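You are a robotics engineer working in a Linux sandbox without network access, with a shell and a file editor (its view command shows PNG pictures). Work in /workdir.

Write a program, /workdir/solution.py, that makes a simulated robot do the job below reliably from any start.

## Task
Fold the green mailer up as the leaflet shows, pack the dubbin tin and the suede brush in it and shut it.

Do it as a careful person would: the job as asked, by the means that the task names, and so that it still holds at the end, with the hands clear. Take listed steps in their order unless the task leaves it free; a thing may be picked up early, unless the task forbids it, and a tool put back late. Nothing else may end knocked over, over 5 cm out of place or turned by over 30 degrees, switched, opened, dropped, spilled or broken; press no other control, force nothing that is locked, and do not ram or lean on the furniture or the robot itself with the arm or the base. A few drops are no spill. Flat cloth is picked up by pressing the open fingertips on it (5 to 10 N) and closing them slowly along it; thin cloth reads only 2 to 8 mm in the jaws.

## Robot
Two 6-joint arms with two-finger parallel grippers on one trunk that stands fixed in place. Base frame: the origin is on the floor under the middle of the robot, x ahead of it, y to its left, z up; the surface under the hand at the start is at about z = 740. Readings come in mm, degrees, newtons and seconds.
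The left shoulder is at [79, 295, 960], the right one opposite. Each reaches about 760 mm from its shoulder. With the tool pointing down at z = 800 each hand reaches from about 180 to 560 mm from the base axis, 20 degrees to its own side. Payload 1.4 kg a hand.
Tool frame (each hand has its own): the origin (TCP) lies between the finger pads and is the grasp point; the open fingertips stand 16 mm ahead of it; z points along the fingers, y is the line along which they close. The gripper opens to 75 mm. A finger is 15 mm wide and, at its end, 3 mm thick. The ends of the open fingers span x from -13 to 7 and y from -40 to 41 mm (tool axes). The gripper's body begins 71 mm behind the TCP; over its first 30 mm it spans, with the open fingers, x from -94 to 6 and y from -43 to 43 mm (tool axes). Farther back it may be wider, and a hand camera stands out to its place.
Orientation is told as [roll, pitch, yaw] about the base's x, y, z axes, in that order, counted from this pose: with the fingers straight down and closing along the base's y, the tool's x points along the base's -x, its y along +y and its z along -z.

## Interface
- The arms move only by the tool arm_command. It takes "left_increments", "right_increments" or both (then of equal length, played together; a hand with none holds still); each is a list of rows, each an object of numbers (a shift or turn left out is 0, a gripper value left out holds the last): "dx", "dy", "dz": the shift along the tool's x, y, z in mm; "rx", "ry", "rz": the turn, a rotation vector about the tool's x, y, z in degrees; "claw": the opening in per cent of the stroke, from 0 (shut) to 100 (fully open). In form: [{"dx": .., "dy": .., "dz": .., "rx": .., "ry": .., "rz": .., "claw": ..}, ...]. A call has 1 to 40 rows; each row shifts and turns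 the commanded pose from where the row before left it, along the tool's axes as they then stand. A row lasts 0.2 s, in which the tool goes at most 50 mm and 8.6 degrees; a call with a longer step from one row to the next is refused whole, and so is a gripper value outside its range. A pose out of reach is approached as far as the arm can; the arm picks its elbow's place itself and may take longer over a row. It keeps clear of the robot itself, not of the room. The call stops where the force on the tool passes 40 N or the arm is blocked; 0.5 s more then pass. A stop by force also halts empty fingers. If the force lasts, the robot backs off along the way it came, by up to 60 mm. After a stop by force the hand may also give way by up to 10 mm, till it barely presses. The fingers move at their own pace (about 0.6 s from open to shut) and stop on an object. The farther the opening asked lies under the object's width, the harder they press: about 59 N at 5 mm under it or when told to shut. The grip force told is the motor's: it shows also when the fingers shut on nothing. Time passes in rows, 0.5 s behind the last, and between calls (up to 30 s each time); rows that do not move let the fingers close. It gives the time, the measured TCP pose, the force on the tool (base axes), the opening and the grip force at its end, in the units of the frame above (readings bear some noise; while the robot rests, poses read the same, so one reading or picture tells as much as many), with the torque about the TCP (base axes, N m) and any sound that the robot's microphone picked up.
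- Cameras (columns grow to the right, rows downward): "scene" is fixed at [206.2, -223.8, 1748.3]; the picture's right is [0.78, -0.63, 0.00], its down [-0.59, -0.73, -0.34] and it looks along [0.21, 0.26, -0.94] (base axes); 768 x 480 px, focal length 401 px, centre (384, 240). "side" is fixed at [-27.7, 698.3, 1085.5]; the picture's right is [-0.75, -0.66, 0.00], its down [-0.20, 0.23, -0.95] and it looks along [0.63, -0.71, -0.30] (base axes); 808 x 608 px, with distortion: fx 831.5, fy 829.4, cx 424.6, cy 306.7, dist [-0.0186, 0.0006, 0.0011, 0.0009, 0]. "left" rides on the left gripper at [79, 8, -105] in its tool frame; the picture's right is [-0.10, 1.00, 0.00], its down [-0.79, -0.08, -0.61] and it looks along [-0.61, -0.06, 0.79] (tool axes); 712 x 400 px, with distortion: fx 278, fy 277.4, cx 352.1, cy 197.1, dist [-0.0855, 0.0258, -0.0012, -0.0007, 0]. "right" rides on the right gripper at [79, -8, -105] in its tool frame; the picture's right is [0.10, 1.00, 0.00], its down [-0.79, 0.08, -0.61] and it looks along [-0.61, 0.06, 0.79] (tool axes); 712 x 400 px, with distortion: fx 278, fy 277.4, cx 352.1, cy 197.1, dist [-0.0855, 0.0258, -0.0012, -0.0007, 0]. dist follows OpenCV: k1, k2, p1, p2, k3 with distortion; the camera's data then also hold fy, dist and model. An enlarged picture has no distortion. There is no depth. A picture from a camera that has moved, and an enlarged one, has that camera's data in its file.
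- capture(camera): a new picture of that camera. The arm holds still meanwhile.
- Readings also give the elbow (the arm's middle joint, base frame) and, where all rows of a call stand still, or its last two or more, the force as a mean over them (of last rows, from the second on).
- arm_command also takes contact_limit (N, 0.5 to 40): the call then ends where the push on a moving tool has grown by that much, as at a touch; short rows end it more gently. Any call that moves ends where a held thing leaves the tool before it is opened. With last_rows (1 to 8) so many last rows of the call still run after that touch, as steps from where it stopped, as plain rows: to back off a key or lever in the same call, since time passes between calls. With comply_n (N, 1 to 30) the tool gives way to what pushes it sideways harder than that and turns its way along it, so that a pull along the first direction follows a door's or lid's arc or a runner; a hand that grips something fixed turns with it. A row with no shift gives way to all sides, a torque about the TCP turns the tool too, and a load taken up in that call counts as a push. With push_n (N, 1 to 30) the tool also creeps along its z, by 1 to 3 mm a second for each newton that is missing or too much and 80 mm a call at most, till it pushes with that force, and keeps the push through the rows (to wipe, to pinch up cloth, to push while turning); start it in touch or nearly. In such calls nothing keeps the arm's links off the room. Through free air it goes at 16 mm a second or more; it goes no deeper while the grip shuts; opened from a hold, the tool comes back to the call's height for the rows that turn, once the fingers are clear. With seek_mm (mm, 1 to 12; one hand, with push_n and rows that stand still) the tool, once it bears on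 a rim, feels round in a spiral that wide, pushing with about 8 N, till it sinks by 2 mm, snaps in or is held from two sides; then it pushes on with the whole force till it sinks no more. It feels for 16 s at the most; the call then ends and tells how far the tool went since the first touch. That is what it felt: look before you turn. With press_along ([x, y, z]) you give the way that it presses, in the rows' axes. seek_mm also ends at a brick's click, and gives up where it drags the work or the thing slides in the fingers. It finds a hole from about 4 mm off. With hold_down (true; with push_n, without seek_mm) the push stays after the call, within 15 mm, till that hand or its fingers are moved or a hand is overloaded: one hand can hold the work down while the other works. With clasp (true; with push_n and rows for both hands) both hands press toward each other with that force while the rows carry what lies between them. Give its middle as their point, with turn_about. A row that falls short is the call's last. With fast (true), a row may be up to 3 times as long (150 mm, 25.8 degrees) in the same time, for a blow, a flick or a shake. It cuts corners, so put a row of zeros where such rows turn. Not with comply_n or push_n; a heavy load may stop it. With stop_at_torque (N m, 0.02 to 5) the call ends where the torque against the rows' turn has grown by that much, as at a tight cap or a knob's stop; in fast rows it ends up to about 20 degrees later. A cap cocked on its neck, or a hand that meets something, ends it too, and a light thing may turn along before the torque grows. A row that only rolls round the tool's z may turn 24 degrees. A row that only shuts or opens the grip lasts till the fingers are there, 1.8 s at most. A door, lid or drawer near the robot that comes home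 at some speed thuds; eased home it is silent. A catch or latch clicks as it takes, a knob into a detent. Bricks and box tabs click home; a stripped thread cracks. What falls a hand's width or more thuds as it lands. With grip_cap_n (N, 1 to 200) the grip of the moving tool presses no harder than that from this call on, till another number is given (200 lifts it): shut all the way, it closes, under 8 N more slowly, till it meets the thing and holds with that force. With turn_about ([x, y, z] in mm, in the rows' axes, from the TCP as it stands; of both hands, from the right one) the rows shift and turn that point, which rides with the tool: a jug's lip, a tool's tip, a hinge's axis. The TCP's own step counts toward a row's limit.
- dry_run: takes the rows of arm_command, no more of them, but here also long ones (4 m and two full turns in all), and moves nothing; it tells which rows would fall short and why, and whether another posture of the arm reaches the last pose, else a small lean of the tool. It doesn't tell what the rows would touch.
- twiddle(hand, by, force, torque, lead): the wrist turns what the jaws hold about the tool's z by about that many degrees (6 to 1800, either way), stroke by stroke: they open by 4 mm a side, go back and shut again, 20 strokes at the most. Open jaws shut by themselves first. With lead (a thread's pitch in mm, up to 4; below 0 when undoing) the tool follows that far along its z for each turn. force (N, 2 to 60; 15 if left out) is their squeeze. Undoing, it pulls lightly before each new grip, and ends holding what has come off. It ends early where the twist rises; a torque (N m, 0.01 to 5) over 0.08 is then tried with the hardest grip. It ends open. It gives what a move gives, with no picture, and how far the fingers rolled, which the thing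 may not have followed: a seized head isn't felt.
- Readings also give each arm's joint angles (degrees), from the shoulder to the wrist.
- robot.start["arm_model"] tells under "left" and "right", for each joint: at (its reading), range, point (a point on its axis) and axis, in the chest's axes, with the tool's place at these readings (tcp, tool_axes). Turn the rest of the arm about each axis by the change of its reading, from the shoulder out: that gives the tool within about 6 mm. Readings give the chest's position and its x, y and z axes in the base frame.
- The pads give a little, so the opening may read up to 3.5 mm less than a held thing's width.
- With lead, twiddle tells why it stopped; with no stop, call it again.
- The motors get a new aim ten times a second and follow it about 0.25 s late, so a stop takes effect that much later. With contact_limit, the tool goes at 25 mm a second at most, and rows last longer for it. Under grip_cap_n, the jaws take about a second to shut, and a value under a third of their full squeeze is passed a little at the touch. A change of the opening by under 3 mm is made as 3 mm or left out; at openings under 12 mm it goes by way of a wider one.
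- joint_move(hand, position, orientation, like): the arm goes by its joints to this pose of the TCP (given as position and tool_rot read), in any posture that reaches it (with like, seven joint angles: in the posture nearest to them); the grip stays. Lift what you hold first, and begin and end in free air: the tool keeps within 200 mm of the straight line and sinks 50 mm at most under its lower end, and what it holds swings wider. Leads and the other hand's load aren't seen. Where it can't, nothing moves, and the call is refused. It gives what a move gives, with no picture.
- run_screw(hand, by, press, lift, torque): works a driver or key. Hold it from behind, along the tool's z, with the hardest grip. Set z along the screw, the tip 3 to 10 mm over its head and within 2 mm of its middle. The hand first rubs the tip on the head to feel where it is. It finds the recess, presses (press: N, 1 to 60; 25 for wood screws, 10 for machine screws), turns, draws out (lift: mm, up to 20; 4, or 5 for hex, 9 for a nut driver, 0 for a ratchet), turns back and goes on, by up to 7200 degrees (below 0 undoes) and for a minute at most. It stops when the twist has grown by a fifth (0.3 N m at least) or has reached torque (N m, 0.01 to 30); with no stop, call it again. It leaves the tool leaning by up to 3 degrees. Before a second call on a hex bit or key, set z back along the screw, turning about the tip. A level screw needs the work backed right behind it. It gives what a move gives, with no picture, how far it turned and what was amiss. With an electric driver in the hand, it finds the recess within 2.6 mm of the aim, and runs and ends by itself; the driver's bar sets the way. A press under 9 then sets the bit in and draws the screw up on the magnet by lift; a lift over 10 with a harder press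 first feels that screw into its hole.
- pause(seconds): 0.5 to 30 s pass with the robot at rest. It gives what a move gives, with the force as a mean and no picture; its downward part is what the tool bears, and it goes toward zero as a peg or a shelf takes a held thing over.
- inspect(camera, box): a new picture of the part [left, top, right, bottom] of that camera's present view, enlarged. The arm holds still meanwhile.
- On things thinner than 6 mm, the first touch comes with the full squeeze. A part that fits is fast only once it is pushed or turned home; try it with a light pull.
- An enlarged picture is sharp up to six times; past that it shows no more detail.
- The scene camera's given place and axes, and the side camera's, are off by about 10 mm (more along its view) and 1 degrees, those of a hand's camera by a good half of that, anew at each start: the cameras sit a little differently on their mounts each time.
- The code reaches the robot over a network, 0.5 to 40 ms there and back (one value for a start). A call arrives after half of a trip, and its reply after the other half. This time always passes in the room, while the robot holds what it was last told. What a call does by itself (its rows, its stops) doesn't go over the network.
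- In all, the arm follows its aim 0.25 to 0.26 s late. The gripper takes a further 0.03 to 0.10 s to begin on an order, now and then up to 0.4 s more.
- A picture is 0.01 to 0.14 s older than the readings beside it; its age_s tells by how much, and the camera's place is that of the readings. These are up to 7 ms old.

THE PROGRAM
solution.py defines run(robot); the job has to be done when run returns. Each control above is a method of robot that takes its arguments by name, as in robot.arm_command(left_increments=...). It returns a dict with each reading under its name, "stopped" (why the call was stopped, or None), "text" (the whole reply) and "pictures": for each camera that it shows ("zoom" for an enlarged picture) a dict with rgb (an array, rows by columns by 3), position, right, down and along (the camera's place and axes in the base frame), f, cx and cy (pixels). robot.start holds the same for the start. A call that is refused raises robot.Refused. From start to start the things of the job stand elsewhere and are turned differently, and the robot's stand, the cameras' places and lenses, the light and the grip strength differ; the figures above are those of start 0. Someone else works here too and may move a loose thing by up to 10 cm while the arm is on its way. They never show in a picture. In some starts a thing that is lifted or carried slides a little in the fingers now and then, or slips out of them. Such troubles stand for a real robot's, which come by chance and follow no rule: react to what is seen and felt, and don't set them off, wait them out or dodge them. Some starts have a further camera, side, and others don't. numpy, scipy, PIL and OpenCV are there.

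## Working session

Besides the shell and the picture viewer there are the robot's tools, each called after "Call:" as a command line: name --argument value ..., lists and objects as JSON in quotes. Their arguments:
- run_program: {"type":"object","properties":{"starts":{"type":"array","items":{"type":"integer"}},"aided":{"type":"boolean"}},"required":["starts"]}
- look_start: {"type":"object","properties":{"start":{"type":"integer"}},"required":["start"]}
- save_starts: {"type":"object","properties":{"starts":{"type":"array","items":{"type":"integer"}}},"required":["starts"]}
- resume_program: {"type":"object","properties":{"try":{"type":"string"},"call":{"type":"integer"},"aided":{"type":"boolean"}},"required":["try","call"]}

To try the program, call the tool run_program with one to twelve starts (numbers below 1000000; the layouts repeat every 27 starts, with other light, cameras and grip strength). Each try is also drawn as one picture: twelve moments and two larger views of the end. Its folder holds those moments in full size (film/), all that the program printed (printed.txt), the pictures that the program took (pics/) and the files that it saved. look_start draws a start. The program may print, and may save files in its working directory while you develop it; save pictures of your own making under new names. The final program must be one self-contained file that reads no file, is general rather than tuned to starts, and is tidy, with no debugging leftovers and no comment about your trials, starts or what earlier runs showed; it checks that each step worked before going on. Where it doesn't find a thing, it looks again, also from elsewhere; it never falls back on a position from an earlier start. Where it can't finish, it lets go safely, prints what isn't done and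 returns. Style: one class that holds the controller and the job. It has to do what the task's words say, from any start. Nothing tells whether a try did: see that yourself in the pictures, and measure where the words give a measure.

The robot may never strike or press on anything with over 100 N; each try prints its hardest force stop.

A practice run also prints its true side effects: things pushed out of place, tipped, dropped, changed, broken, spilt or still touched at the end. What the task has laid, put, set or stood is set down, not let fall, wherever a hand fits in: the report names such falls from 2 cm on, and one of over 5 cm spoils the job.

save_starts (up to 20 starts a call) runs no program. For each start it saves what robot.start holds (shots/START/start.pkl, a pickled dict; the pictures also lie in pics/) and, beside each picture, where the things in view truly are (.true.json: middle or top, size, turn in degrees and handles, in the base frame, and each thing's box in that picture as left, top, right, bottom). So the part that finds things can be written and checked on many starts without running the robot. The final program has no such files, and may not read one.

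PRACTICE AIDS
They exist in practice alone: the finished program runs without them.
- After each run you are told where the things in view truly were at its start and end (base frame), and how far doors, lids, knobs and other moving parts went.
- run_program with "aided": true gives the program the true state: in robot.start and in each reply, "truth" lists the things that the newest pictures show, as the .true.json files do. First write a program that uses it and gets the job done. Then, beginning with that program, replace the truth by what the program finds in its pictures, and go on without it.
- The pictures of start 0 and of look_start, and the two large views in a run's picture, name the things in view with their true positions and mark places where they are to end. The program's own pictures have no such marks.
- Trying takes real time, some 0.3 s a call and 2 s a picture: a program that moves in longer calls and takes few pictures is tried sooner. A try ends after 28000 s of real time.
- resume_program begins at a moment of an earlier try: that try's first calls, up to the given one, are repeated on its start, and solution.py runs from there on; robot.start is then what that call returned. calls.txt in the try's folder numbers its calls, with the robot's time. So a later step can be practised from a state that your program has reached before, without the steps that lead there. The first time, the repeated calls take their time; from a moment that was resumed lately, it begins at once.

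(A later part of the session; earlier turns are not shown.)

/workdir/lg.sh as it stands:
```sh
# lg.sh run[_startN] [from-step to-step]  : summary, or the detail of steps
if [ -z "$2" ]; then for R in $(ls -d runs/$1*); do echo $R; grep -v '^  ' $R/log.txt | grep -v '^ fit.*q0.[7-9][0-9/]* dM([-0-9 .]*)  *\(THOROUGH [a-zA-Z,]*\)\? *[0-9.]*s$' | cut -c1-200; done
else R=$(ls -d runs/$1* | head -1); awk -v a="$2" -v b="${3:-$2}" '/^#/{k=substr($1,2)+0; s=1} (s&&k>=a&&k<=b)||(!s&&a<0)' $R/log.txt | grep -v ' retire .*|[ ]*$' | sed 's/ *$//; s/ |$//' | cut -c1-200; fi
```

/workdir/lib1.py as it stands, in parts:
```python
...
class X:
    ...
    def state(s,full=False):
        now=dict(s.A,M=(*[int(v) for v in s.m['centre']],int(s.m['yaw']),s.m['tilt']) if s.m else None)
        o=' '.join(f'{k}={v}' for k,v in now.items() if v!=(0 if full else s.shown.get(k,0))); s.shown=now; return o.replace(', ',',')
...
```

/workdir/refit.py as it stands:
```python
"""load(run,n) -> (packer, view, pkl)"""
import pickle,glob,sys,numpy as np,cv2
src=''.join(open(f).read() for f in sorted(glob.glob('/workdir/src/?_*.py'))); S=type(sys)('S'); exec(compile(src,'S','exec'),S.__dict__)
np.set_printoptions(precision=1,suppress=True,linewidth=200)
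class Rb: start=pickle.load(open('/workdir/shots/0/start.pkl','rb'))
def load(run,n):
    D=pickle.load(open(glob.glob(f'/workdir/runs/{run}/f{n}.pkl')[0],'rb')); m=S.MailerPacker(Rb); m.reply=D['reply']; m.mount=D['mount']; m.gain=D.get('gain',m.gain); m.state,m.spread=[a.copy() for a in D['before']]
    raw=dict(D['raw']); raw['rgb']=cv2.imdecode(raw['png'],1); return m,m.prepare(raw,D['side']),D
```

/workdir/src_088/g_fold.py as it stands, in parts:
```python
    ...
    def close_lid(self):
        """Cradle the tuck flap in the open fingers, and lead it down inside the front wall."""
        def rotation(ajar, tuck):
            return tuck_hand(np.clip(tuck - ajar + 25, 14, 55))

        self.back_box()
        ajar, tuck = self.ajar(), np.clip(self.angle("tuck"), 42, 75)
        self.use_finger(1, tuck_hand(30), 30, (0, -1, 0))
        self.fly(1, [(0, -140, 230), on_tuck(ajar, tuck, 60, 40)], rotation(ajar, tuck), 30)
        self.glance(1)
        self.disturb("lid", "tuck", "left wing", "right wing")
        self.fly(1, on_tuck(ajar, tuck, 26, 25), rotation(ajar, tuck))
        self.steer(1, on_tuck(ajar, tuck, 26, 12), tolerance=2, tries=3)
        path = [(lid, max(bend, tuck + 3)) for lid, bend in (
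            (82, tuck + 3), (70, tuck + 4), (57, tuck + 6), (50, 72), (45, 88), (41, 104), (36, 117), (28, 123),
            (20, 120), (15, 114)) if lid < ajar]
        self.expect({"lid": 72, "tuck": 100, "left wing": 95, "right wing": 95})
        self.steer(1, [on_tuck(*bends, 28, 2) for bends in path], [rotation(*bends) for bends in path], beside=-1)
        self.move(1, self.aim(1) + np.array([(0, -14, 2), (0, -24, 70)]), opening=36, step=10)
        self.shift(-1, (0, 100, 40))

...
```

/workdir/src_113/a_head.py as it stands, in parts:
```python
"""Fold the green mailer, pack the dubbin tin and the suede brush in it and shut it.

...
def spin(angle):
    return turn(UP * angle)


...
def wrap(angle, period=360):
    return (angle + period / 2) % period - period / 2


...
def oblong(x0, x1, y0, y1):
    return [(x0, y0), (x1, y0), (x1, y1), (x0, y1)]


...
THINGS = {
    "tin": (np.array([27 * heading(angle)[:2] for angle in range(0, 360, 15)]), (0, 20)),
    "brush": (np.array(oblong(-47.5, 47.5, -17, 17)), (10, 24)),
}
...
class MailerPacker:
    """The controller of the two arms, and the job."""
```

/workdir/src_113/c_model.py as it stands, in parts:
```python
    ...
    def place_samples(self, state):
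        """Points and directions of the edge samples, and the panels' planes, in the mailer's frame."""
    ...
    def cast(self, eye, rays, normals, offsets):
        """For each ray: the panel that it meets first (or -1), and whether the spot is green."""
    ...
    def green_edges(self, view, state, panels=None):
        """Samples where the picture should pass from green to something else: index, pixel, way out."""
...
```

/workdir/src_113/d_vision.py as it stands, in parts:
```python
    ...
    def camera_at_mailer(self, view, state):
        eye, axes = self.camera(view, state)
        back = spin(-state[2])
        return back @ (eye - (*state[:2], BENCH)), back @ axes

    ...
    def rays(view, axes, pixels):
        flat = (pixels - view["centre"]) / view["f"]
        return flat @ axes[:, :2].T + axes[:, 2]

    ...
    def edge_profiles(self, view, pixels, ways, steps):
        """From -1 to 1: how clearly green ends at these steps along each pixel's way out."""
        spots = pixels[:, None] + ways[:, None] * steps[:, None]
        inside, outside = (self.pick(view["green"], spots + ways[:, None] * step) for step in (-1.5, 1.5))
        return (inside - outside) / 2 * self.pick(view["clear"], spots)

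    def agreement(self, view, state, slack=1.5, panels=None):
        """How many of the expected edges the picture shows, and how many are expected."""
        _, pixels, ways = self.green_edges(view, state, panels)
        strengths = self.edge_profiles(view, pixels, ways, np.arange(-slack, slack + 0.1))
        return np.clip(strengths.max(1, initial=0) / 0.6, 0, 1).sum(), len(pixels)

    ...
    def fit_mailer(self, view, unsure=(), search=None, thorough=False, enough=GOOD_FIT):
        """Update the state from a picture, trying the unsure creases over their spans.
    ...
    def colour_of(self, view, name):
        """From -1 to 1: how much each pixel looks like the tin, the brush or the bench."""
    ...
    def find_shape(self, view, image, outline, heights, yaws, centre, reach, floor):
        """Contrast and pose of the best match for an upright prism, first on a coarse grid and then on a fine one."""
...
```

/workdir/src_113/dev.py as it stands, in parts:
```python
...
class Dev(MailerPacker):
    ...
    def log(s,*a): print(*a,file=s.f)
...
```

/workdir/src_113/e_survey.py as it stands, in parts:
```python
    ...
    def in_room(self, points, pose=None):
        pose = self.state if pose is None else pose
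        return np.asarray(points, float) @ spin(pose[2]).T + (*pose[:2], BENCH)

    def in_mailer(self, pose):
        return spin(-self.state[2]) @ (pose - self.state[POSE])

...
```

```bash
cd /workdir && cat > t12.py <<'E'
from refit import *
m,v,D=load('113_start141',76)
m.bent={'left wing','right wing','lid'}
print(m.state[:19]); print(np.sqrt(np.diag(m.spread))[:25])
q=m.fit_mailer(v,D['unsure'],D['search'],False,enough=0.1); print(q,m.state[:25]); print(D['T']['green mailer']['centre'],D['T']['green mailer']['yaw'],{k[13:]:round(t['now']) for k,t in D['T'].items() if 'now' in t and 'mailer' in k})
im=v['colour'].clip(0,255).astype(np.uint8).copy(); i,px,w=m.green_edges(v,m.state); ok=m.edge_profiles(v,px,w,np.arange(-1.5,1.6)).max(1,initial=0)>.35
g=np.dstack([((v['green']+1)*127).astype(np.uint8)]*3)
outs=[]
for a in (im,g):
    a=cv2.resize(a,None,fx=2.5,fy=2.5)
    for q,k in zip(px,ok): cv2.circle(a,tuple(map(int,(q+.5)*2.5)),2,(255,255,0) if k else (255,0,0),-1)
    outs.append(a[180:1060,650:1300])
cv2.imwrite('t.png',np.hstack(outs)[...,::-1])
E
python3 t12.py; sed -n '140,283p' src/f_place.py
```

```text
[435.    0.    0.   89.3  90.6   0.5  -0.5  90.   90.   90.8  80.   99.  102.6  90.   90.   90.   80.   99.  102.9]
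[10.1 10.1  5.   0.1  0.2 10.2  0.2  0.3  0.3  0.2  0.3  0.3  2.1  0.3  0.3  0.1  0.3  0.3  2.   0.2  0.6  0.9  0.6  0.3  0.6]
0.5618831 [433.4  -6.9  -0.9  89.4  90.7   1.   -0.5  90.   90.   90.9  80.   99.  103.1  90.   90.   90.   80.   99.  103.2  -0.5  -0.3   1.1  -1.1  -0.7  -1.2]
[431.0, -4.0, 741.0] -1.0 {'right outer wall': 90, 'right front ear': 90, 'right wall top': 80, 'right inner wall': 99, 'right back ear': 90, 'front wall': 90, 'back wall': 91, 'right lid wing': 102, 'lid': 0, 'left front ear': 90, 'left outer wall': 90, 'left back ear': 90, 'left inner wall': 97, 'left wall top': 82, 'left lid wing': 102, 'tuck flap': -2}
        self.glance(side)
        self.fly(side, [(x + 30, -15, 80), entry + UP * 76], slant @ wall_hand(0, GRIP_TILT))
        self.things[name] = self.in_room((x * side, 0, 0)) * (1, 1, 0)
        if self.move(side, entry + UP * 24, step=5, contact_limit=7) and self.tip(side)[2] > 34:
            self.move(side, entry + UP * 24, step=5, contact_limit=10)
        self.stow(side, name)
        self.move(side, (190, -30, 150))

    def stow(self, side, name):
        """Carry the thing in the hand low over the box's floor to the back wall, and leave it there."""
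        x, y = STOWAGE[name]
        x *= self.mirror
        self.move(side, [(x, 4, 21), (x, y, 19)], wall_hand(0, GRIP_TILT), step=5, rest=2)
        self.set_down(side, name, CARD)
        self.jaws(side, self.opening(side) + 12)
        self.move(side, [self.aim(side) + (0, -10, 40), (x, -30, 110)])

    def seat_brush(self):
        """Stow the brush again.  It creeps while the box is slid, and the tuck flap needs the gap in front of it."""
        self.use_frame(self.state)
        self.fly(1, [(25, -110, 160), (25, -25, 100)], wall_hand(0, GRIP_TILT), 50)
        contrast, seen = self.find_thing(self.glance(1), "brush", self.in_room((25, 0, 0)), 30, CARD)
        if contrast < CONFIRMED:
            raise RuntimeError("the brush cannot be made out")
        self.disturb("lid")
        x, _, slant = self.in_mailer(seen)
        slant = spin(wrap(slant + 90, 180))
        spot = (x, 0, 0) + slant @ (0, 4, 0)
        self.fly(1, [spot + UP * 70, spot + UP * 40], slant @ wall_hand(0, GRIP_TILT))
        self.move(1, spot + UP * 13, step=4, contact_limit=8)
        self.grip(1, 25, *WIDTHS["brush"])
        self.shift(1, UP * 8, step=4)
        self.stow(1, "brush")
        self.brush_seated = True

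    # ------------------------------------------------------------ placing the mailer

    def at(self, pose, distance, angle):
        return np.linalg.norm(self.state[:2] - pose[:2]) < distance and abs(wrap(self.state[2] - pose[2])) < angle

    def has_room(self, pose, tips=()):
        """Whether the flat blank can lie in this pose, and a fingertip be at these points."""
        card = self.in_room(OUTLINE, pose)
        points = np.vstack([card, *tips])[:, :2]
        return (self.from_brink(self.in_room(BLANK_CENTRE, pose)) > 60 and self.clearance(card).min() > 12
                and all(np.linalg.norm(points - thing[:2], axis=1).min() > 45 for thing in self.things.values())
                and all(self.from_brink(tip) > 18 and self.clearance(tip[None]) > 50 for tip in tips))

    def pushing_hand(self, side, path, ways):
        """A turn of the hand that can follow the path.  Pushing away from its camera, it would ride over an edge."""
        for camera in 180 + side * np.array([0, 20, -20, 40, -40, 60, -60, 80, -80, 100]):
            rotation = bench_hand(path.mean(0), camera)
            if (ways @ heading(camera) > 0.05).all() and self.can_work(side, path, rotation, 10).all():
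                return rotation
        return None

    def plan_push(self, start, angle):
        """The best push that turns the blank from this pose toward this angle: its worth, and how to make it."""
        best = -np.inf, None
        for (spot, way), half, side in product(PUSHES, HANDS, HANDS):
            spot, way = np.multiply(spot, (half, 1, 1)), np.multiply(way, (half, 1, 1))
            arm = np.cross(spot - BLANK_CENTRE, way)[2]
            if arm * angle < 0:
                continue
            pivot = BLANK_CENTRE + np.cross(UP, way) * BLANK_GYRATION ** 2 / arm
            path = self.in_room([spot - way * 20], start)
            for swing in np.sign(angle) * np.arange(0, min(abs(angle), 50) + 2, 4):
                pose = np.r_[self.in_room(pivot - spin(swing) @ pivot, start)[:2], start[2] + swing]
                path = np.vstack([path, self.in_room(spot, pose)])
                rotation = self.pushing_hand(side, path, np.array([spin(start[2]) @ way, spin(pose[2]) @ way]))
                if rotation is None or not self.has_room(pose, path[[0, -1]]):
                    break
                astray = np.linalg.norm(self.in_room(BLANK_CENTRE, pose)[:2] - self.hub)
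                worth = abs(swing) - astray / 15 - abs(path[0, 1] + 200 * side) / 100
                if abs(swing) >= min(abs(angle) - 6, 16) and worth > best[0]:
                    best = worth, (side, rotation, path - UP * BENCH, pose)
        return best

    def slide(self, side, path, force, pose):
        """Take the fingertip along the path while it presses down, make up for its lag, and lift it."""
        options = {"step": 9, "rest": 2, "push_n": force}
        self.move(side, path, press_along=self.downward(side), **options)
        self.shift(side, (path[-1] - self.tip(side)) * (1, 1, 0), press_along=self.downward(side), **options)
        self.state[POSE] = pose
        self.doubt(POSE, (20, 20, 10))
        self.lift(side, UP * 70)

    def turn_blank(self, side, rotation, path, pose):
        """Turn the flat blank by pushing its edge with a fingertip that slides on the bench."""
        self.use_frame((0, 0, 0))
        self.fly(side, [path[0] + UP * 170, path[0] + UP * 70], rotation, 0)
        self.glance(side)
        self.use_frame((0, 0, 0))
        self.slide(side, path[1:] + UP * self.touch(side, *path[0, :2]), 3, pose)

    def drag_blank(self, goal):
        """Slide the mailer to this place, with a fingertip pressed on its base; it slips by about a sixth."""
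        start = self.in_room((0, 20, -BENCH))
        way = np.r_[goal[:2] - self.state[:2], 0]
        side = 1 if start[1] + way[1] / 2 < 0 else -1
        camera = 180 + side * np.clip(420 - min(start[0], start[0] + way[0]), 0, 70)
        self.use_frame((0, 0, 0))
        self.fly(side, [start + UP * 200, start + UP * 70], bench_hand(start + way / 2, camera), 0)
        self.glance(side)
        self.use_frame((0, 0, 0))
        end = start + UP * self.touch(side, *start[:2], CARD) + 1.17 * way + 5 * unit(way)
        self.shift(side, UP * 0, rest=3, push_n=8, press_along=self.downward(side))
        self.slide(side, [end], 8, (*goal[:2], self.state[2]))

    def grip_lid(self, side):
        """Take the tuck flap and the top of the lid together, and hold the lid leaning a little forward."""
        def spot(along):
            turned, shift = self.panel_frames(self.state)["lid"]
            return turned @ (10, 206.1 + along, CARD / 2) + shift

        mirror = self.mirror
        self.use_frame(self.state, side)
        rotation = tuck_hand(np.clip(99 - self.ajar(), -15, 40), 0, 25)
        self.fly(side, [spot(66) + (60, -6, 15), spot(66) + (30, -6, 0)], rotation, 60)
        self.glance(side)
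        self.disturb("lid", "back")
        self.move(side, [spot(58) + (25, -4, 0), spot(10) + (4, -3, 0), spot(-16)], rotation, step=10)
        self.steer(side, on_tuck(82, 0, -16) + (10, 0, 0), tuck_hand(9, 0, 25), tries=3)
        self.grip(side, 50, 1.5, 7)
        self.use_frame(self.state, mirror)

    def drop_lid(self, side):
        self.jaws(side, 44)
        self.shift(side, (32 * side * self.mirror, -10, 72))

    def swing_box(self, goal):
        """Slide the standing box to this pose, holding it by its lid."""
        angle = wrap(goal[2] - self.state[2])
        middle = wrap(self.state[2] + angle / 2 + 90)
        side = -np.sign(middle).astype(int) if abs(middle) > 12 else 1 if self.state[1] + goal[1] < 0 else -1
        self.use_frame(self.state)
        self.grip_lid(side)
        way, spot, rotation = self.basis.T @ ((*goal[:2], BENCH) - self.origin), self.tip(side), self.attitude(side)
        shares = np.linspace(0, 1, int(abs(angle) / 6 + np.linalg.norm(way) / 15) + 3)[1:]
        self.move(side, [way * share + spin(angle * share) @ spot + UP for share in shares],
                  [spin(angle * share) @ rotation for share in shares], rest=2)
        self.state[POSE] = *goal[:2], self.state[2] + angle
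        self.use_frame(self.state)
        self.drop_lid(side)
```

View /workdir/t.png

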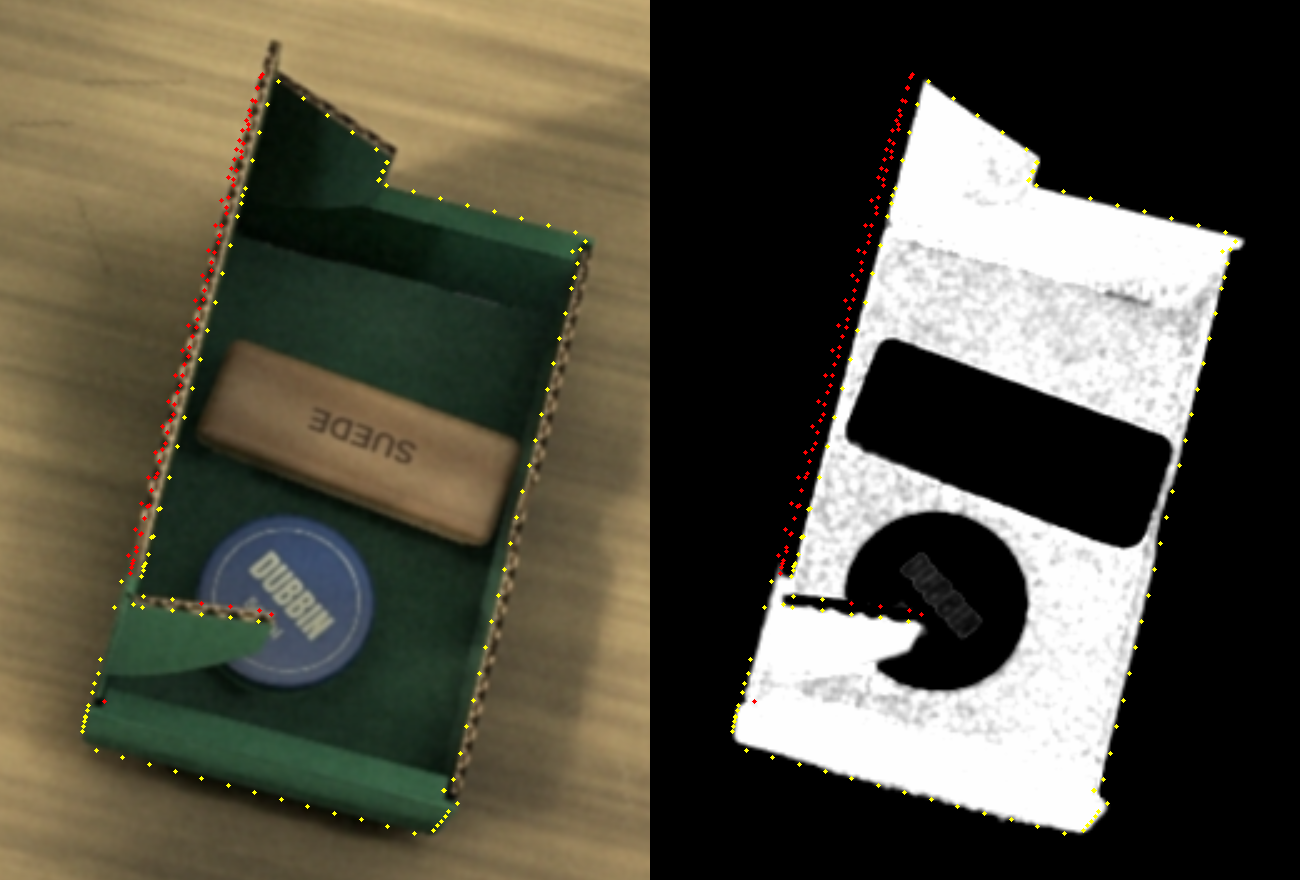

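```bash
cd /workdir && cat src/b_arms.py; sed -n '1,75p' src/a_head.py
```

```text
    def __init__(self, robot):
        self.robot, self.reply = robot, robot.start
        self.arms, self.chest = robot.start["arm_model"], np.array(robot.start["chest position"], float)
        self.command = {side: self.reading(side) for side in HANDS}
        self.point = dict.fromkeys(HANDS, np.zeros(3))
        self.mount = dict.fromkeys(HANDS, np.zeros(3))
        self.gain = dict.fromkeys(CAMERAS, np.float32(1))
        self.busy, self.holding, self.clicks = set(), {}, Counter()
        self.goal, self.brush_seated, self.gap = "find the mailer, the tin and the brush", False, np.inf
        self.state, self.spread = np.r_[450.0, 0 * FIRST_DOUBT[1:]], np.diag(FIRST_DOUBT ** 2)
        self.bent, self.last_bent, self.unsure, self.locked = set(), set(), set(), set()
        self.random = np.random.default_rng(0)
        self.cells = np.stack(np.meshgrid(*(np.arange(a, b, CELL) for a, b in zip(*ROOM)), indexing="ij"), -1)
        self.bare = np.zeros(self.cells.shape[:2], bool)
        self.wood, self.things, self.missed, self.tries = {}, {}, np.zeros(2), Counter()
        for side in HANDS:
            self.doubt_hand(side, (320, -220 * side, BENCH + 20), DOWN, 2.5, 2.5)
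        self.use_frame((0, 0, 0))
        self.build_model()

    # ------------------------------------------------------------ the arms

    def reading(self, side):
        hand = HANDS[side]
        rotation = Rotation.from_euler("xyz", self.reply[f"{hand}_tool_rot"], degrees=True).as_matrix() @ DOWN
        return np.array(self.reply[f"{hand}_position"], float), rotation

    def opening(self, side):
        return self.reply[f"{HANDS[side]}_opening"]

    def shoulder(self, side):
        return self.chest + np.multiply(self.arms[HANDS[side]]["point"][0], (1, 1, 0))

    def posture(self, side, tips, rotations):
        """The span from shoulder to wrist, and the slopes of forearm and wrist, for these poses of the fingertips."""
        fingers = rotations[..., 2]
        knuckle = tips - rotations @ KNUCKLE - self.shoulder(side)
        radius = np.linalg.norm(knuckle[..., :2], axis=-1)
        pitch = np.arctan2(fingers[..., 2], (fingers[..., :2] * knuckle[..., :2]).sum(-1) / radius)
        out, up = radius - SHOULDER - WRIST * np.cos(pitch), knuckle[..., 2] - WRIST * np.sin(pitch)
        span = np.hypot(out, up)
        droop = np.arccos(np.clip((span ** 2 + FOREARM ** 2 - UPPER_ARM ** 2) / (2 * span * FOREARM), -1, 1))
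        return span, np.degrees(np.arctan2(up, out) - droop), np.degrees(pitch)

    def joints(self, side, tip, rotation):
        """The axis of each joint and a point on it, for this pose of the fingertips."""
        _, forearm, pitch = self.posture(side, tip, rotation)
        shoulder, knuckle = self.shoulder(side), tip - rotation @ KNUCKLE
        out = unit((knuckle - shoulder) * (1, 1, 0))
        across, plane = np.cross(UP, out), np.array([out, UP, 0 * UP])
        wrist = knuckle - WRIST * heading(pitch) @ plane
        elbow = wrist - FOREARM * heading(forearm) @ plane
        return (np.array([UP, across, across, across, heading(pitch + 90) @ plane, rotation[:, 2]]),
                np.array([shoulder, shoulder + SHOULDER * out, elbow, wrist, knuckle, knuckle]))

    def turn_joints(self, side, tip, rotation, angles):
        """The pose of the fingertips once the joints are turned by these angles."""
        axes, pivots = self.joints(side, tip, rotation)
        for swing, pivot in zip(turn(axes * angles[:, None])[::-1], pivots[::-1]):
            tip, rotation = pivot + swing @ (tip - pivot), swing @ rotation
        return tip, rotation

    def overreach(self, side, tips, rotations):
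        """How far these poses lie beyond the elbow's or the wrist's range."""
        span, forearm, pitch = self.posture(side, tips, rotations)
        bend = forearm - pitch
        return np.max([span - REACH[1], REACH[0] - span, 2 * (bend - WRIST_RANGE[1]), 2 * (WRIST_RANGE[0] - bend)], 0)

    def within_reach(self, side, point, rotation):
        """The hand's turn, leaned to or from the shoulder as far as it takes to reach the point."""
        home = self.basis.T @ (self.shoulder(side) - self.origin) - point
        axis = unit(np.cross(UP, home))
        for angle in sorted(range(-30, 41), key=abs):
            position, facing = self.to_robot(side, point, turn(axis * angle) @ rotation)
            if self.overreach(side, position + facing @ TIP, facing) < 0:
                return turn(axis * angle) @ rotation
        return rotation

    def use_frame(self, pose, mirror=1):
        """Give all places in this frame from now on.  Steps are written for the right hand and mirrored."""
        self.origin, self.mirror = np.array([pose[0], pose[1], BENCH]), mirror
        self.basis = spin(pose[2]) * (mirror, 1, 1)

    def to_frame(self, side, position, rotation):
        """The working point and the turn of a hand in the frame, from a pose as the robot tells it."""
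        tip, rotation = self.turn_joints(side, position + rotation @ TIP, rotation, self.state[JOINTS[side]])
        turned = self.basis.T @ rotation * (1, self.mirror, 1)
        return self.basis.T @ (tip - self.origin) + turned @ self.point[side], turned

    def to_robot(self, side, point, turned):
        tip = self.origin + self.basis @ (point - turned @ self.point[side])
        rotation = self.basis @ turned * (1, self.mirror, 1)
        tip, rotation = self.turn_joints(side, tip, rotation, -self.state[JOINTS[side]])
        return tip - rotation @ TIP, rotation

    def tip(self, side):
        return self.to_frame(side, *self.reading(side))[0]

    def aim(self, side):
        return self.to_frame(side, *self.command[side])[0]

    def attitude(self, side):
        return self.to_frame(side, *self.command[side])[1]

    def use_finger(self, side, rotation, opening, toward):
        """Work with the end of the finger that lies in this direction."""
        self.point[side] = np.array([0, np.sign(rotation[:, 1] @ toward) * opening / 2, 0])

    def poses(self, side, points, rotations):
        """One or more points, each with its turn: its own, one for all, or the present one."""
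        points = np.reshape(points, (-1, 3)).astype(float)
        return points, np.broadcast_to(self.attitude(side) if rotations is None else rotations, (len(points), 3, 3))

    def rows(self, side, points, rotations, step):
        rows = []
        for point, rotation in zip(points, rotations):
            start, turned = self.to_frame(side, *self.command[side])
            swing = rotvec(turned.T @ self.within_reach(side, point, rotation))
            count = int(max(np.linalg.norm(point - start) / step, np.linalg.norm(swing) / 7)) + 1
            for share in np.arange(1, count + 1) / count:
                here, facing = self.command[side]
                there, next_facing = self.command[side] = self.to_robot(
                    side, start + (point - start) * share, turned @ turn(swing * share))
                change = np.r_[facing.T @ (there - here), rotvec(facing.T @ next_facing)]
                rows.append(dict(zip(("dx", "dy", "dz", "rx", "ry", "rz"), change.tolist())))
        return rows

    def passable(self, side, points, rotation):
        """Whether the robot finds that the hand could go through these points."""
        command = self.command[side]
        rows = self.rows(side, *self.poses(side, points, rotation), 100)
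        self.command[side] = command
        return "fall short" not in self.robot.dry_run(**{f"{HANDS[side]}_increments": rows[:40]})["text"]

    def send(self, side, rows, **options):
        """Play the rows.  Tells whether a touch, or card leaving the open fingers, ended them early."""
        self.busy.add(side)
        for first in range(0, len(rows), 40):
            self.reply = self.robot.arm_command(**{f"{HANDS[side]}_increments": rows[first:first + 40]}, **options)
            self.clicks[side] += str(self.reply.get("heard")).count("click")
            if self.reply["stopped"]:
                self.command = {each: self.reading(each) for each in HANDS}
                if "contact_limit" in options or ("held" in self.reply["stopped"] and side not in self.holding):
                    return True
                raise RuntimeError(f"the {HANDS[side]} hand was stopped")
            if any(key.startswith(f"{HANDS[side]} hand out of reach") for key in self.reply):
                shortfall = np.linalg.norm(self.aim(side) - self.tip(side))
                self.command[side] = self.reading(side)
                if shortfall > 20:
                    raise RuntimeError(f"the {HANDS[side]} hand fell short")
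        return False

    def move(self, side, points, rotations=None, opening=None, step=30, rest=0, **options):
        """Take the working point through these points.  Tells whether a touch ended the move."""
        points, rotations = self.poses(side, points, rotations)
        claw = {} if opening is None else {"claw": opening / 0.75}
        for _ in range(3):
            path = np.vstack([self.aim(side), points])
            rows = self.rows(side, points, rotations, step) + [{"dx": 0.0}] * rest
            stopped = self.send(side, [{**row, **claw} for row in rows], **options)
            if not stopped or "contact_limit" in options:
                return stopped
            gaps = np.linalg.norm(path - self.tip(side), axis=1)
            leg = np.argmin(gaps[:-1] + gaps[1:] - np.linalg.norm(np.diff(path, axis=0), axis=1))
            points, rotations = points[leg:], rotations[leg:]
        raise RuntimeError(f"the {HANDS[side]} hand was stopped")

    def shift(self, side, offset, **options):
        return self.move(side, self.aim(side) + offset, **options)

    def fly(self, side, points, rotations=None, opening=None):
        """Move through free air, and see to it that the hand arrives."""
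        self.move(side, points, rotations, opening, step=38, rest=2)
        goal, rotation = self.to_frame(side, *self.command[side])
        for attempt in range(3):
            point, turned = self.to_frame(side, *self.reading(side))
            if np.linalg.norm(point - goal) < 4 and np.linalg.norm(rotvec(turned.T @ rotation)) < 1.8:
                return
            if attempt:
                self.command[side] = self.reading(side)
            self.move(side, goal, rotation, rest=3)

    def steer(self, side, points, rotations=None, beside=None, tolerance=3, tries=2, give=22):
        """Follow the points under load, making up for the arm's give and for the other hand's."""
        points, rotations = self.poses(side, points, rotations)
        lead, anchor = self.aim(side) - self.tip(side), beside and self.tip(beside)

        def carried(point):
            return point + (self.tip(beside) - anchor) * (1, 1, 0) if beside else point

        for point, rotation in zip(points, rotations):
            for _ in range(tries):
                self.move(side, carried(point) + lead, rotation, step=10)
                miss = carried(point) - self.tip(side)
                lead, stiff = lead + 0.7 * miss, rotation[:, 2]
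                sideways = lead - stiff * (lead @ stiff)
                lead = sideways * min(1, give / np.linalg.norm(sideways)) + stiff * np.clip(lead @ stiff, -5, 5)
                if np.linalg.norm(miss) < tolerance:
                    break

    def jaws(self, side, opening):
        self.holding.pop(side, None)
        self.send(side, [{"claw": opening / 0.75}])

    def grip(self, side, force, thinnest=0, thickest=75):
        """Shut the fingers with this force, and check what they hold."""
        self.holding[side] = min(75, thickest + 12)
        self.send(side, [{"claw": 0.0}] * 7, grip_cap_n=force)
        if self.opening(side) > thickest:
            self.wait(1)
        self.check_grip(side, thinnest, thickest)

    def check_grip(self, side, thinnest, thickest):
        if not thinnest <= self.opening(side) + 0.5 <= thickest + 1:
            raise RuntimeError(f"the {HANDS[side]} hand does not hold what it should")

    def wait(self, seconds):
        self.reply = self.robot.pause(seconds=seconds)

    def bear_down(self, side, force, **options):
        """Command the pose that makes the soft arm press down with this force and stay as it stands."""
        position, facing = self.reading(side)
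        point, turned = self.to_frame(side, position, facing)
        axes, pivots = self.joints(side, position + facing @ TIP, facing)
        levers = np.cross(axes, position + facing @ TIP - pivots)
        gives = -force * levers[:, 2] / JOINT_STIFFNESS
        lead, bend = gives @ levers - 0.05 * force * UP, np.degrees(gives) @ axes
        self.move(side, point + lead @ self.basis * (1, 1, 0.8), turn(bend @ self.basis * self.mirror) @ turned,
                  step=4, **options)

    def downward(self, side):
        return (-self.command[side][1][2]).tolist()

    def touch(self, side, x, y, level=0, start=12):
        """Lower the working point onto the surface at about this height, and tell where it was met."""
        self.fly(side, [(x, y, level + start + 18), (x, y, level + start)])
        for limit in (4, 6, 9):
            stopped = self.move(side, (x, y, level - 14), step=3, contact_limit=limit)
            if not stopped or self.tip(side)[2] < level + 6:
                break
        self.command[side] = self.reading(side)
        if not level - 9 < self.tip(side)[2] < level + 12:
            raise RuntimeError("the fingertip does not meet the surface where it should")
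        return self.tip(side)[2]

    def pin(self, side, x, y, force):
        """Hold the card down at this spot until the hand is lifted."""
        self.touch(side, x, y, CARD)
        self.hold_down(side, force)

    def hold_down(self, side, force):
        self.bear_down(side, force, rest=2, push_n=force, hold_down=True, press_along=self.downward(side))

    def lift(self, side, offset):
        """Take the hand off what it presses on; pressing has moved its command by an untold amount."""
        point, rotation = self.to_frame(side, *self.reading(side))
        self.move(side, [point + UP * 12, point + UP * 12 + offset], rotation, step=20, rest=2)
        self.command[side] = self.reading(side)

    def retire(self, side):
        """Set down or let go of what the hand holds, draw it back, and take it out of the scene camera's view."""
        self.point[side] = np.zeros(3)
        self.use_frame((0, 0, 0))
        if side in self.holding:
            self.wait(1)
            with suppress(RuntimeError):
                if self.opening(side) > WIDTHS["brush"][0]:
                    self.move(side, self.tip(side) * (1, 1, 0), step=4, contact_limit=5)
            self.jaws(side, self.holding[side])
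        back = -self.attitude(side)[:, 2]
        near = np.linalg.norm(self.tip(side)[:2] - self.state[:2]) < 170
        rise = (205 if near else 130) - self.tip(side)[2]
        if rise > 10:
            way = unit(back + UP)
            with suppress(RuntimeError):
                self.move(side, [self.aim(side) + back * 30, self.aim(side) + back * 15 + way * max(rise, 30) / way[2]])
            self.command[side] = self.reading(side)
        home = np.array([310.0, -400.0 * side, 215.0])
        with suppress(RuntimeError):
            self.move(side, home, lean(0, 0, 180), step=38)
        self.place_arm(side, home)

    def place_arm(self, side, point):
        """Go by the joints to an upright pose, which also makes the command known exactly."""
        position, like = point + UP * (BENCH + TIP[2]), self.arms[HANDS[side]]["at"]
        self.reply = self.robot.joint_move(hand=HANDS[side], position=position.tolist(), orientation=[0, 0, 0],
                                           like=[*like[:4], 70, 90, 0])
        self.command[side] = self.reading(side) if self.reply["stopped"] else (position, DOWN)
        self.busy.discard(side)

"""Fold the green mailer, pack the dubbin tin and the suede brush in it and shut it.

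Lengths are in mm and angles in degrees.  The mailer's own frame has its origin on the
bench under the middle of the base panel, y toward the lid and z up.  A side is +1 for
the right and -1 for the left, both of the mailer and of the robot.
"""
from collections import Counter
from contextlib import suppress
from itertools import product

import cv2
import numpy as np
from scipy.spatial.transform import Rotation

BENCH = 740.0
CARD = 3.0
HANDS = {1: "right", -1: "left"}
UP = np.array([0.0, 0.0, 1.0])
TIP = np.array([0.0, 0.0, 16.0])
DOWN = np.diag([-1.0, 1.0, -1.0])


def unit(v):
    return np.asarray(v, float) / np.linalg.norm(v)


def turn(vector):
    return Rotation.from_rotvec(vector, degrees=True).as_matrix()


def spin(angle):
    return turn(UP * angle)


def rotvec(matrix):
    return Rotation.from_matrix(matrix).as_rotvec(degrees=True)


def wrap(angle, period=360):
    return (angle + period / 2) % period - period / 2


def heading(angle):
    return np.array([np.cos(np.radians(angle)), np.sin(np.radians(angle)), 0.0])


def bearing(way):
    return np.degrees(np.arctan2(way[..., 1], way[..., 0]))


def lean(toward, tilt, camera):
    """A hand whose wrist leans by tilt toward one heading, its camera at another."""
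    return turn(heading(toward + 90) * tilt) @ spin(camera - 180) @ DOWN


def wall_hand(outward, back=27):
    """A hand astride a side wall, leaning back toward the robot and out from the box."""
    return turn([0, outward, 0]) @ lean(-90, back, -90)


def bench_hand(point, camera):
    """A hand at this point of the bench, leaning toward its camera the more the farther out it is."""
    return lean(camera, np.clip((point[0] - 280) / 7, 0, 36), camera)


def tuck_hand(tilt, camera=180, skew=20):
    """A hand astride the tuck flap, leaning toward the box's front and toward its own camera."""
    return lean(-90, tilt, camera) @ turn([0, -skew, 0])


def upright(angle):
    """The direction that rises by this angle from the mailer's y."""
    return np.array([0.0, np.cos(np.radians(angle)), np.sin(np.radians(angle))])
```

```bash
cd /workdir && for s in 140 142 149; do echo == $s; grep -n 'push the brush back' runs/113_start$s/log.txt | cut -c1-200 | head -3; grep 'find brush right' runs/113_start$s/log.txt | tail -3 | cut -c1-150; done; for s in 143 145 146 147 148 151; do grep 'find brush right' runs/113_start$s/log.txt | tail -1 | cut -c1-150; done
```

```text
== 140
657:#25 t1289.7 [F=90 B=91 lfe=90 lbe=90 lo=90 lt=82 li=97 lw=102 rfe=90 rbe=90 ro=90 rt=80 ri=99 rw=102 M=429,0,-1] tin(-31 12 13 ) brush(26 -4 15 -4) -> push the brush back
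665:!! push the brush back: the right hand does not hold what it should
672:#26 t1315.8 [F=90 B=90 lid=-6 lfe=90 lbe=90 lo=90 lt=82 li=97 lw=83 rfe=90 rbe=90 ro=90 rt=80 ri=99 rw=102 M=417,5,1] tin(-38 -0 13 ) brush(29 -4 15 -1) -> push the brush back
  find brush right c0.62 [425.5  12.5   4. ] true [455.0, -4.0, 755.0] -95.0 0
  find brush right c0.54 [445.7  35.3  92. ] true [446.0, 2.0, 755.0] -90.0 0
  find brush right c0.56 [445.3  25.5  94. ] true [446.0, 2.0, 755.0] -90.0 0
== 142
686:#25 t1318.5 [F=90 B=91 tk=-3 lfe=90 lbe=90 lo=90 lt=80 li=99 lw=103 rfe=90 rbe=90 ro=90 rt=80 ri=99 rw=102 M=430,1,-1] tin(-35 13 13 ) brush(20 -4 15 -3) -> push the brush back
690:!! push the brush back: the brush cannot be made out
694:#26 t1331.2 [F=90 B=91 tk=-3 lfe=90 lbe=90 lo=90 lt=80 li=99 lw=103 rfe=90 rbe=90 ro=90 rt=80 ri=99 rw=102 M=430,1,-1] tin(-35 13 13 ) brush(20 -4 15 -3) -> push the brush back
  find brush right c0.58 [420.    9.6   2. ] true [450.0, -3.0, 755.0] 86.0 0
  find brush right c0.56 [420.2   9.8   2. ] true [450.0, -3.0, 755.0] 86.0 0
  find brush right c0.56 [419.2   9.3   0. ] true [450.0, -3.0, 755.0] 86.0 0
== 149
612:#24 t1221.3 [F=90 B=91 tk=-2 lfe=90 lbe=90 lo=90 lt=80 li=99 lw=102 rfe=90 rbe=90 ro=90 rt=80 ri=99 rw=102 M=434,1,0] tin(-28 6 13 ) brush(27 -5 15 -1) -> push the brush back
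616:!! push the brush back: the brush cannot be made out
620:#25 t1233.6 [F=90 B=91 tk=-2 lfe=90 lbe=90 lo=90 lt=80 li=99 lw=102 rfe=90 rbe=90 ro=90 rt=80 ri=99 rw=102 M=434,1,0] tin(-28 6 13 ) brush(27 -5 15 -1) -> push the brush back
  find brush right c0.59 [426.1   5.8  11. ] true [461.0, -4.0, 755.0] 89.0 0
  find brush right c0.60 [426.2   7.   11. ] true [461.0, -4.0, 755.0] 89.0 0
  find brush right c0.58 [426.4   7.3  11. ] true [461.0, -4.0, 755.0] 89.0 0
  find brush right c0.71 [457.5  30.   92. ] true [461.0, 4.0, 755.0] 90.0 0
  find brush right c0.75 [458.8   9.9  90. ] true [459.0, 1.0, 755.0] -95.0 0
  find brush right c0.96 [464.9  28.3  86. ] true [458.0, -9.0, 755.0] -96.0 0
  find brush right c0.80 [461.3  24.4  88. ] true [455.0, -1.0, 755.0] 87.0 0
  find brush right c0.87 [465.4   2.6  88. ] true [472.0, -2.0, 755.0] 84.0 0
  find brush right c0.74 [461.9  27.6  88. ] true [454.0, -9.0, 755.0] 87.0 0
```

```bash
cd /workdir && for s in 140 142 149 143; do grep -A6 'push the brush back' runs/113_start$s/log.txt | grep -m1 ' fit.* right' | cut -c1-100; done; sh lg.sh 113_start140 25 | cut -c1-170 | head -16
```

```text
  fit77 right q0.83/109 dM(1 2 0.6) [-1.  -0.1  0.6 -0.4  1.6 -0.3]   0.5s
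  fit74 right q0.78/98 dM(1 -2 -0.3) [ 0.2 -0.6  1.4 -2.  -0.7 -1.2]   0.4s
  fit69 right q0.78/97 dM(-4 -0 -0.3) [-0.2 -0.2  0.8  0.5 -0.4  1.8]   0.3s
  fit73 right q0.81/90 dM(-4 -8 -1.9) [-1.7  0.9 -0.7  3.9 -1.   1.4]   0.5s
#25 t1289.7 [F=90 B=91 lfe=90 lbe=90 lo=90 lt=82 li=97 lw=102 rfe=90 rbe=90 ro=90 rt=80 ri=99 rw=102 M=429,0,-1] tin(-31 12 13 ) brush(26 -4 15 -4) -> push the brush back
  [1295] r fly (22 -23 100) e(3 -2 0) F(-3 -1 0) o51
  [1296] r fly (22 -23 100) e(3 -2 0) F(-2 -1 1) o51
  fit77 right q0.83/109 dM(1 2 0.6) [-1.  -0.1  0.6 -0.4  1.6 -0.3]   0.5s
  find brush right c0.62 [425.5  12.5   4. ] true [455.0, -4.0, 755.0] -95.0 0
  [1302] r fly (-1 0 40) e(1 0 0) F(0 0 2) o51 | B=90 lid=-6 lw=96 M=428,1,-1 in= tin(-30 12 13 ) brush(26 -4 15 -4)
  [1304] r  (3 3 19) e(-3 -2 -6) F(0 0 2) o51 | in= tin(-31 12 13 ) brush(29 -3 15 -1)
  [1308] r grip (2 2 16) e(-2 -2 -3) F(0 0 1) o0 | in= tin(-40 -1 13 ) brush(29 -3 15 -1)
!! push the brush back: the right hand does not hold what it should
  wait 1
  [1310] r clear_hands.re (431 3 15) e(0 1 0) F(-1 -1 -1) o49
  [1312] r clear_hands.re (353 2 213) e(-4 -5 3) F(0 -1 -1) o49 | lw=83 M=417,5,1 in= tin(-38 -0 13 ) brush(29 -4 15 -1)
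  [1315] r clear_hands.re (304 -405 221) e(6 5 -6) F(-1 0 -1) o49
 fit78 scene q0.79/213 dM(1 1 0.3)  OFF lw:103/83  1.0s
 fit79 scene q0.89/206 dM(1 1 0.3)   THOROUGH lw,lid 1.3s
```

```bash
cd /workdir && cat > t12.py <<'E'
from refit import *
rows=[]
for run,n in (('113_start140',77),('113_start142',74),('113_start149',69),('113_start143',73)):
    m,v,D=load(run,n); m.state=D['after']
    im=v['colour'].clip(0,255).astype(np.uint8); b=m.colour_of(v,'brush'); print(m.wood)
    g=np.dstack([((b+1)*127).astype(np.uint8)]*3)
    rows.append(cv2.resize(np.hstack([im,g]),None,fx=.75,fy=.75))
cv2.imwrite('t.png',np.vstack(rows)[...,::-1])
E
python3 t12.py; sed -n '75,171p' src/a_head.py | grep -n 'THINGS\|TIPPED\|CONFIRMED\|STOWAGE\|GOOD_FIT\|WIDTHS\|SPANS\|APPROACH' -A1 | cut -c1-160
```

```text
{1: (np.float32(0.09741007), np.float32(0.2648697))}
{1: (np.float32(0.10483275), np.float32(0.25676978))}
{1: (np.float32(0.10056482), np.float32(0.27912372))}
{1: (np.float32(0.10234815), np.float32(0.25405383))}
59:THINGS = {
60-    "tin": (np.array([27 * heading(angle)[:2] for angle in range(0, 360, 15)]), (0, 20)),
--
63:TIPPED_BRUSH = (np.array(oblong(-47.5, 47.5, -7, 7)), (0, 34))
64:STOWAGE = {"tin": (-27, 24), "brush": (32, 14)}
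65:WIDTHS = {"tin": (49, 57), "brush": (20, 37)}
66-WOOD = np.array([164.0, 143.0, 99.0])
--
69:GOOD_FIT, SIGHTED, CONFIRMED = 0.6, 0.9, 0.6
70-LONG_ARMED = ("front", "back", "lid")
--
83:SPANS = {"front": (-3, 108), "back": (-3, 108), "lid": (-60, 96), "tuck": (-18, 126), "ear": (-96, 120),
84-         "outer": (-6, 108), "top": (-6, 96), "inner": (-50, 114), "wing": (-18, 126)}
--
92:GRIP_TILT, APPROACH = 41, ((0, -35, 170), (0, -35, 75))
93-TRIES = 7
```

View /workdir/t.png

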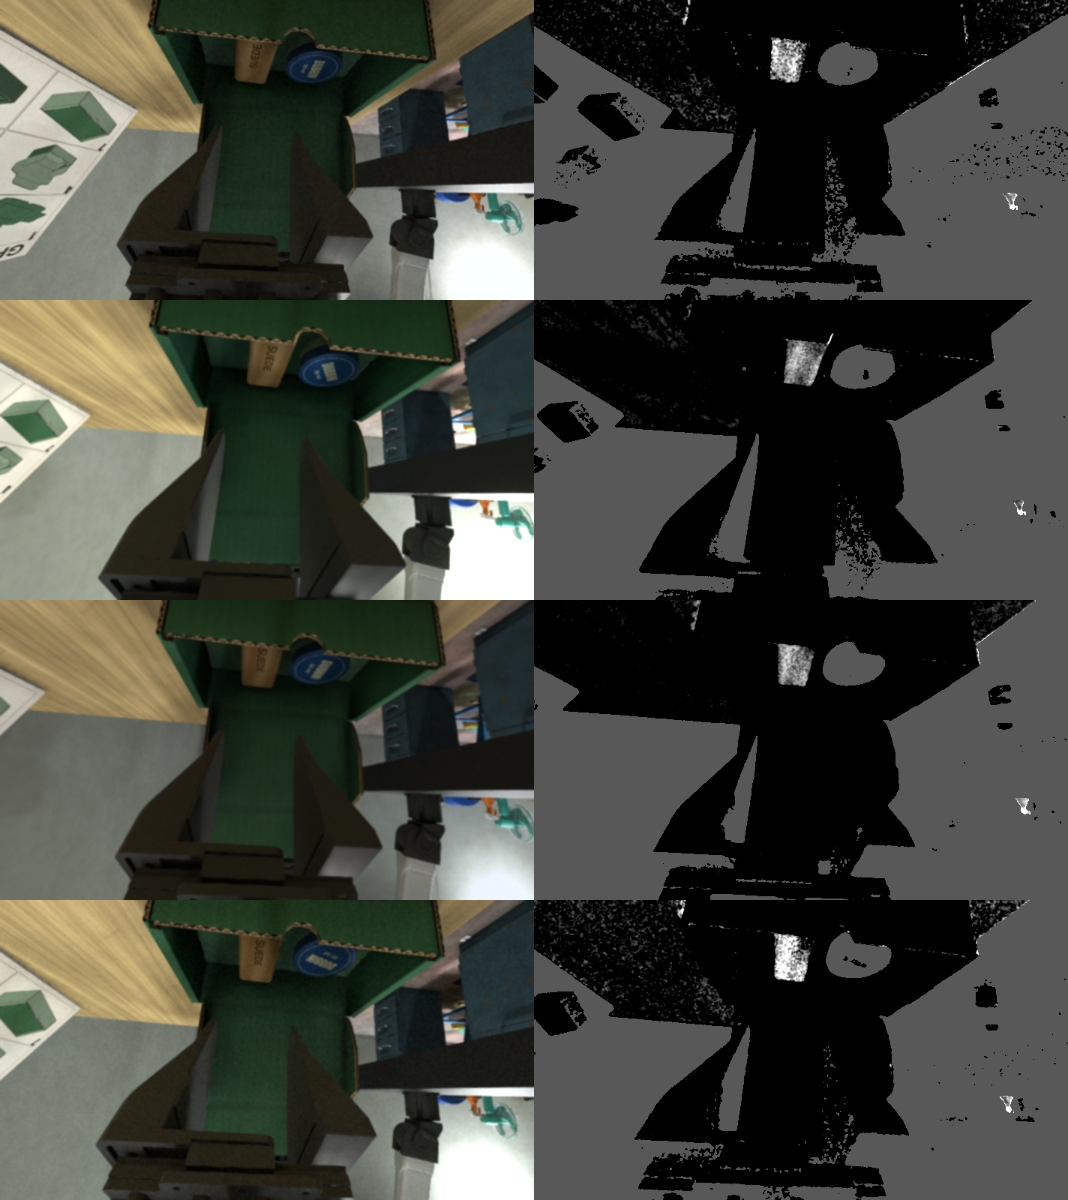

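```bash
cd /workdir && sed -n '133,137p' src/a_head.py && cat > t12.py <<'E'
from refit import *
import re
for f in sorted(glob.glob('runs/113_start*/log.txt')):
    run=f.split('/')[1]; t=open(f).read()
    for mm in re.finditer(r'-> push the brush back\n(?:  \[.*\n)*(?:  fit\d+ right.*\n)*?  fit(\d+) right.*\n  find brush',t):
        m,v,D=load(run,int(mm.group(1))); m.state=D['after']
        image=np.minimum(-v['green'],-m.colour_of(v,'tin'))
        T=D['T']; b=T['suede brush']; M=T['green mailer']; p=S.spin(-M['yaw'])@(np.array(b['centre'])-[*M['centre'][:2],740])
        o=''
        for L in (24,30):
            c,seen=m.find_shape(v,image,np.array(S.oblong(-L,L,-17,17)),S.THINGS['brush'][1],m.state[2]+np.arange(63,118,9),m.in_room((25,15,0)),15,3)
            x,y,sl=m.in_mailer(seen); sl=S.wrap(sl+90,180); o+=f'| c{c:.2f} x{x:.0f} y{y:.0f} x0 {x+y*np.tan(np.radians(sl)):.0f} sl{sl:.0f} '
        print(run,o,'true',p[:2],round(S.wrap(b['yaw']-M['yaw']-90,180)))
E
python3 t12.py
```

```text
THINGS = {
    "tin": (np.array([27 * heading(angle)[:2] for angle in range(0, 360, 15)]), (0, 20)),
    "brush": (np.array(oblong(-47.5, 47.5, -17, 17)), (10, 24)),
}
TIPPED_BRUSH = (np.array(oblong(-47.5, 47.5, -7, 7)), (0, 34))
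113_start140 | c1.47 x29 y16 x0 28 sl-5 | c1.64 x29 y17 x0 27 sl-5  true [26.1 -3.5] -4
113_start140 | c1.50 x30 y16 x0 30 sl0 | c1.62 x30 y19 x0 30 sl0  true [28.9 -3.5] -1
113_start140 | c1.51 x30 y18 x0 30 sl0 | c1.60 x30 y17 x0 30 sl0  true [28.9 -3.5] -1
113_start142 | c1.58 x22 y16 x0 21 sl-4 | c1.66 x22 y15 x0 21 sl-4  true [20.1 -3.7] -3
113_start142 | c1.59 x22 y17 x0 21 sl-4 | c1.67 x22 y16 x0 21 sl-4  true [20.1 -3.7] -3
113_start142 | c1.50 x22 y17 x0 21 sl-4 | c1.69 x22 y15 x0 21 sl-2  true [20.1 -3.7] -3
113_start143 | c1.56 x25 y15 x0 25 sl0 | c1.71 x25 y15 x0 24 sl-2  true [23.9 -5.4] -1
113_start145 | c1.51 x27 y20 x0 25 sl-6 | c1.73 x27 y16 x0 26 sl-4  true [25.1 -3.6] -4
113_start146 | c1.44 x29 y20 x0 27 sl-5 | c1.70 x29 y15 x0 28 sl-5  true [26.2 -2.6] -3
113_start147 | c1.47 x31 y20 x0 30 sl-4 | c1.71 x30 y14 x0 29 sl-4  true [28. -4.] -3
113_start148 | c1.63 x24 y18 x0 21 sl-8 | c1.65 x24 y16 x0 22 sl-7  true [21. -3.] -6
113_start149 | c1.59 x29 y17 x0 28 sl-2 | c1.64 x29 y16 x0 28 sl-2  true [27. -5.] -1
113_start149 | c1.63 x28 y16 x0 27 sl-2 | c1.62 x28 y15 x0 27 sl-2  true [27. -5.] -1
113_start149 | c1.59 x28 y16 x0 27 sl-2 | c1.62 x28 y15 x0 27 sl-2  true [27. -5.] -1
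113_start151 | c1.49 x28 y15 x0 28 sl0 | c1.64 x29 y15 x0 28 sl-2  true [28.2 -4. ] -1
```

```bash
cd /workdir && cat > t13.py <<'E'
from refit import *
import re,sys
def mk(inside):
    def green_edges(self, view, state, panels=None):
        eye, axes = self.camera_at_mailer(view, state)
        index,pixels,ways=S.MailerPacker.green_edges(self,view,state,panels)
        if not inside or not len(index): return index,pixels,ways
        _,_,normals,offsets=self.place_samples(state)
        within=self.cast(eye,self.rays(view,axes,pixels-inside*ways),normals,offsets)[1]
        return index[within],pixels[within],ways[within]
    return green_edges
res=[]
for f in sorted(glob.glob('runs/113_start*/log.txt')):
    run=f.split('/')[1]; t=open(f).read()
    for mm in re.finditer(r'fit(\d+) (\w+) q([\d.]+)',t):
        if float(mm.group(3))>0.86 or int(mm.group(1))%2 and float(mm.group(3))>.75: continue
        m,v,D=load(run,int(mm.group(1))); m.state=D['after']; r=[]
        if run.endswith('141') and int(mm.group(1))>=76: m.bent={'lid'}; m.fit_mailer(v,D['unsure'],D['search'],False,enough=0.1)
        for ins in (0,2,3):
            m.green_edges=mk(ins).__get__(m); a,b=m.agreement(v,m.state); r+=[a/max(b,1),b]
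        res.append(r+[mm.group(2)=='scene'])
        if run.endswith('141') and int(mm.group(1))>=76: print(mm.group(1),np.array(r)*[100,1,100,1,100,1])
res=np.array(res)
for k in (0,1): x=res[res[:,-1]==k]; print(len(x),x.mean(0)*[100,1,100,1,100,1,1],np.percentile(x,10,0)*[100,1,100,1,100,1,1])
E
python3 t13.py
```

```text
76 [ 56.2 198.   59.5 187.   77.8 142. ]
77 [ 56.2 198.   59.5 187.   77.8 142. ]
78 [ 57.2 225.   59.6 216.   96.8 133. ]
79 [ 57.2 225.   59.6 216.   96.8 133. ]
80 [ 58.7 229.   93.6 137.   93.6 137. ]
81 [ 58.7 229.   93.6 137.   93.6 137. ]
142 [ 70.4 103.9  71.9 101.   74.2  97.5   0. ] [35.1 69.  37.6 66.1 51.1 55.3  0. ]
45 [ 74.2 255.9  78.6 240.4  88.  213.7   1. ] [ 57.8 181.8  64.5 167.8  77.1 131.8   1. ]
```

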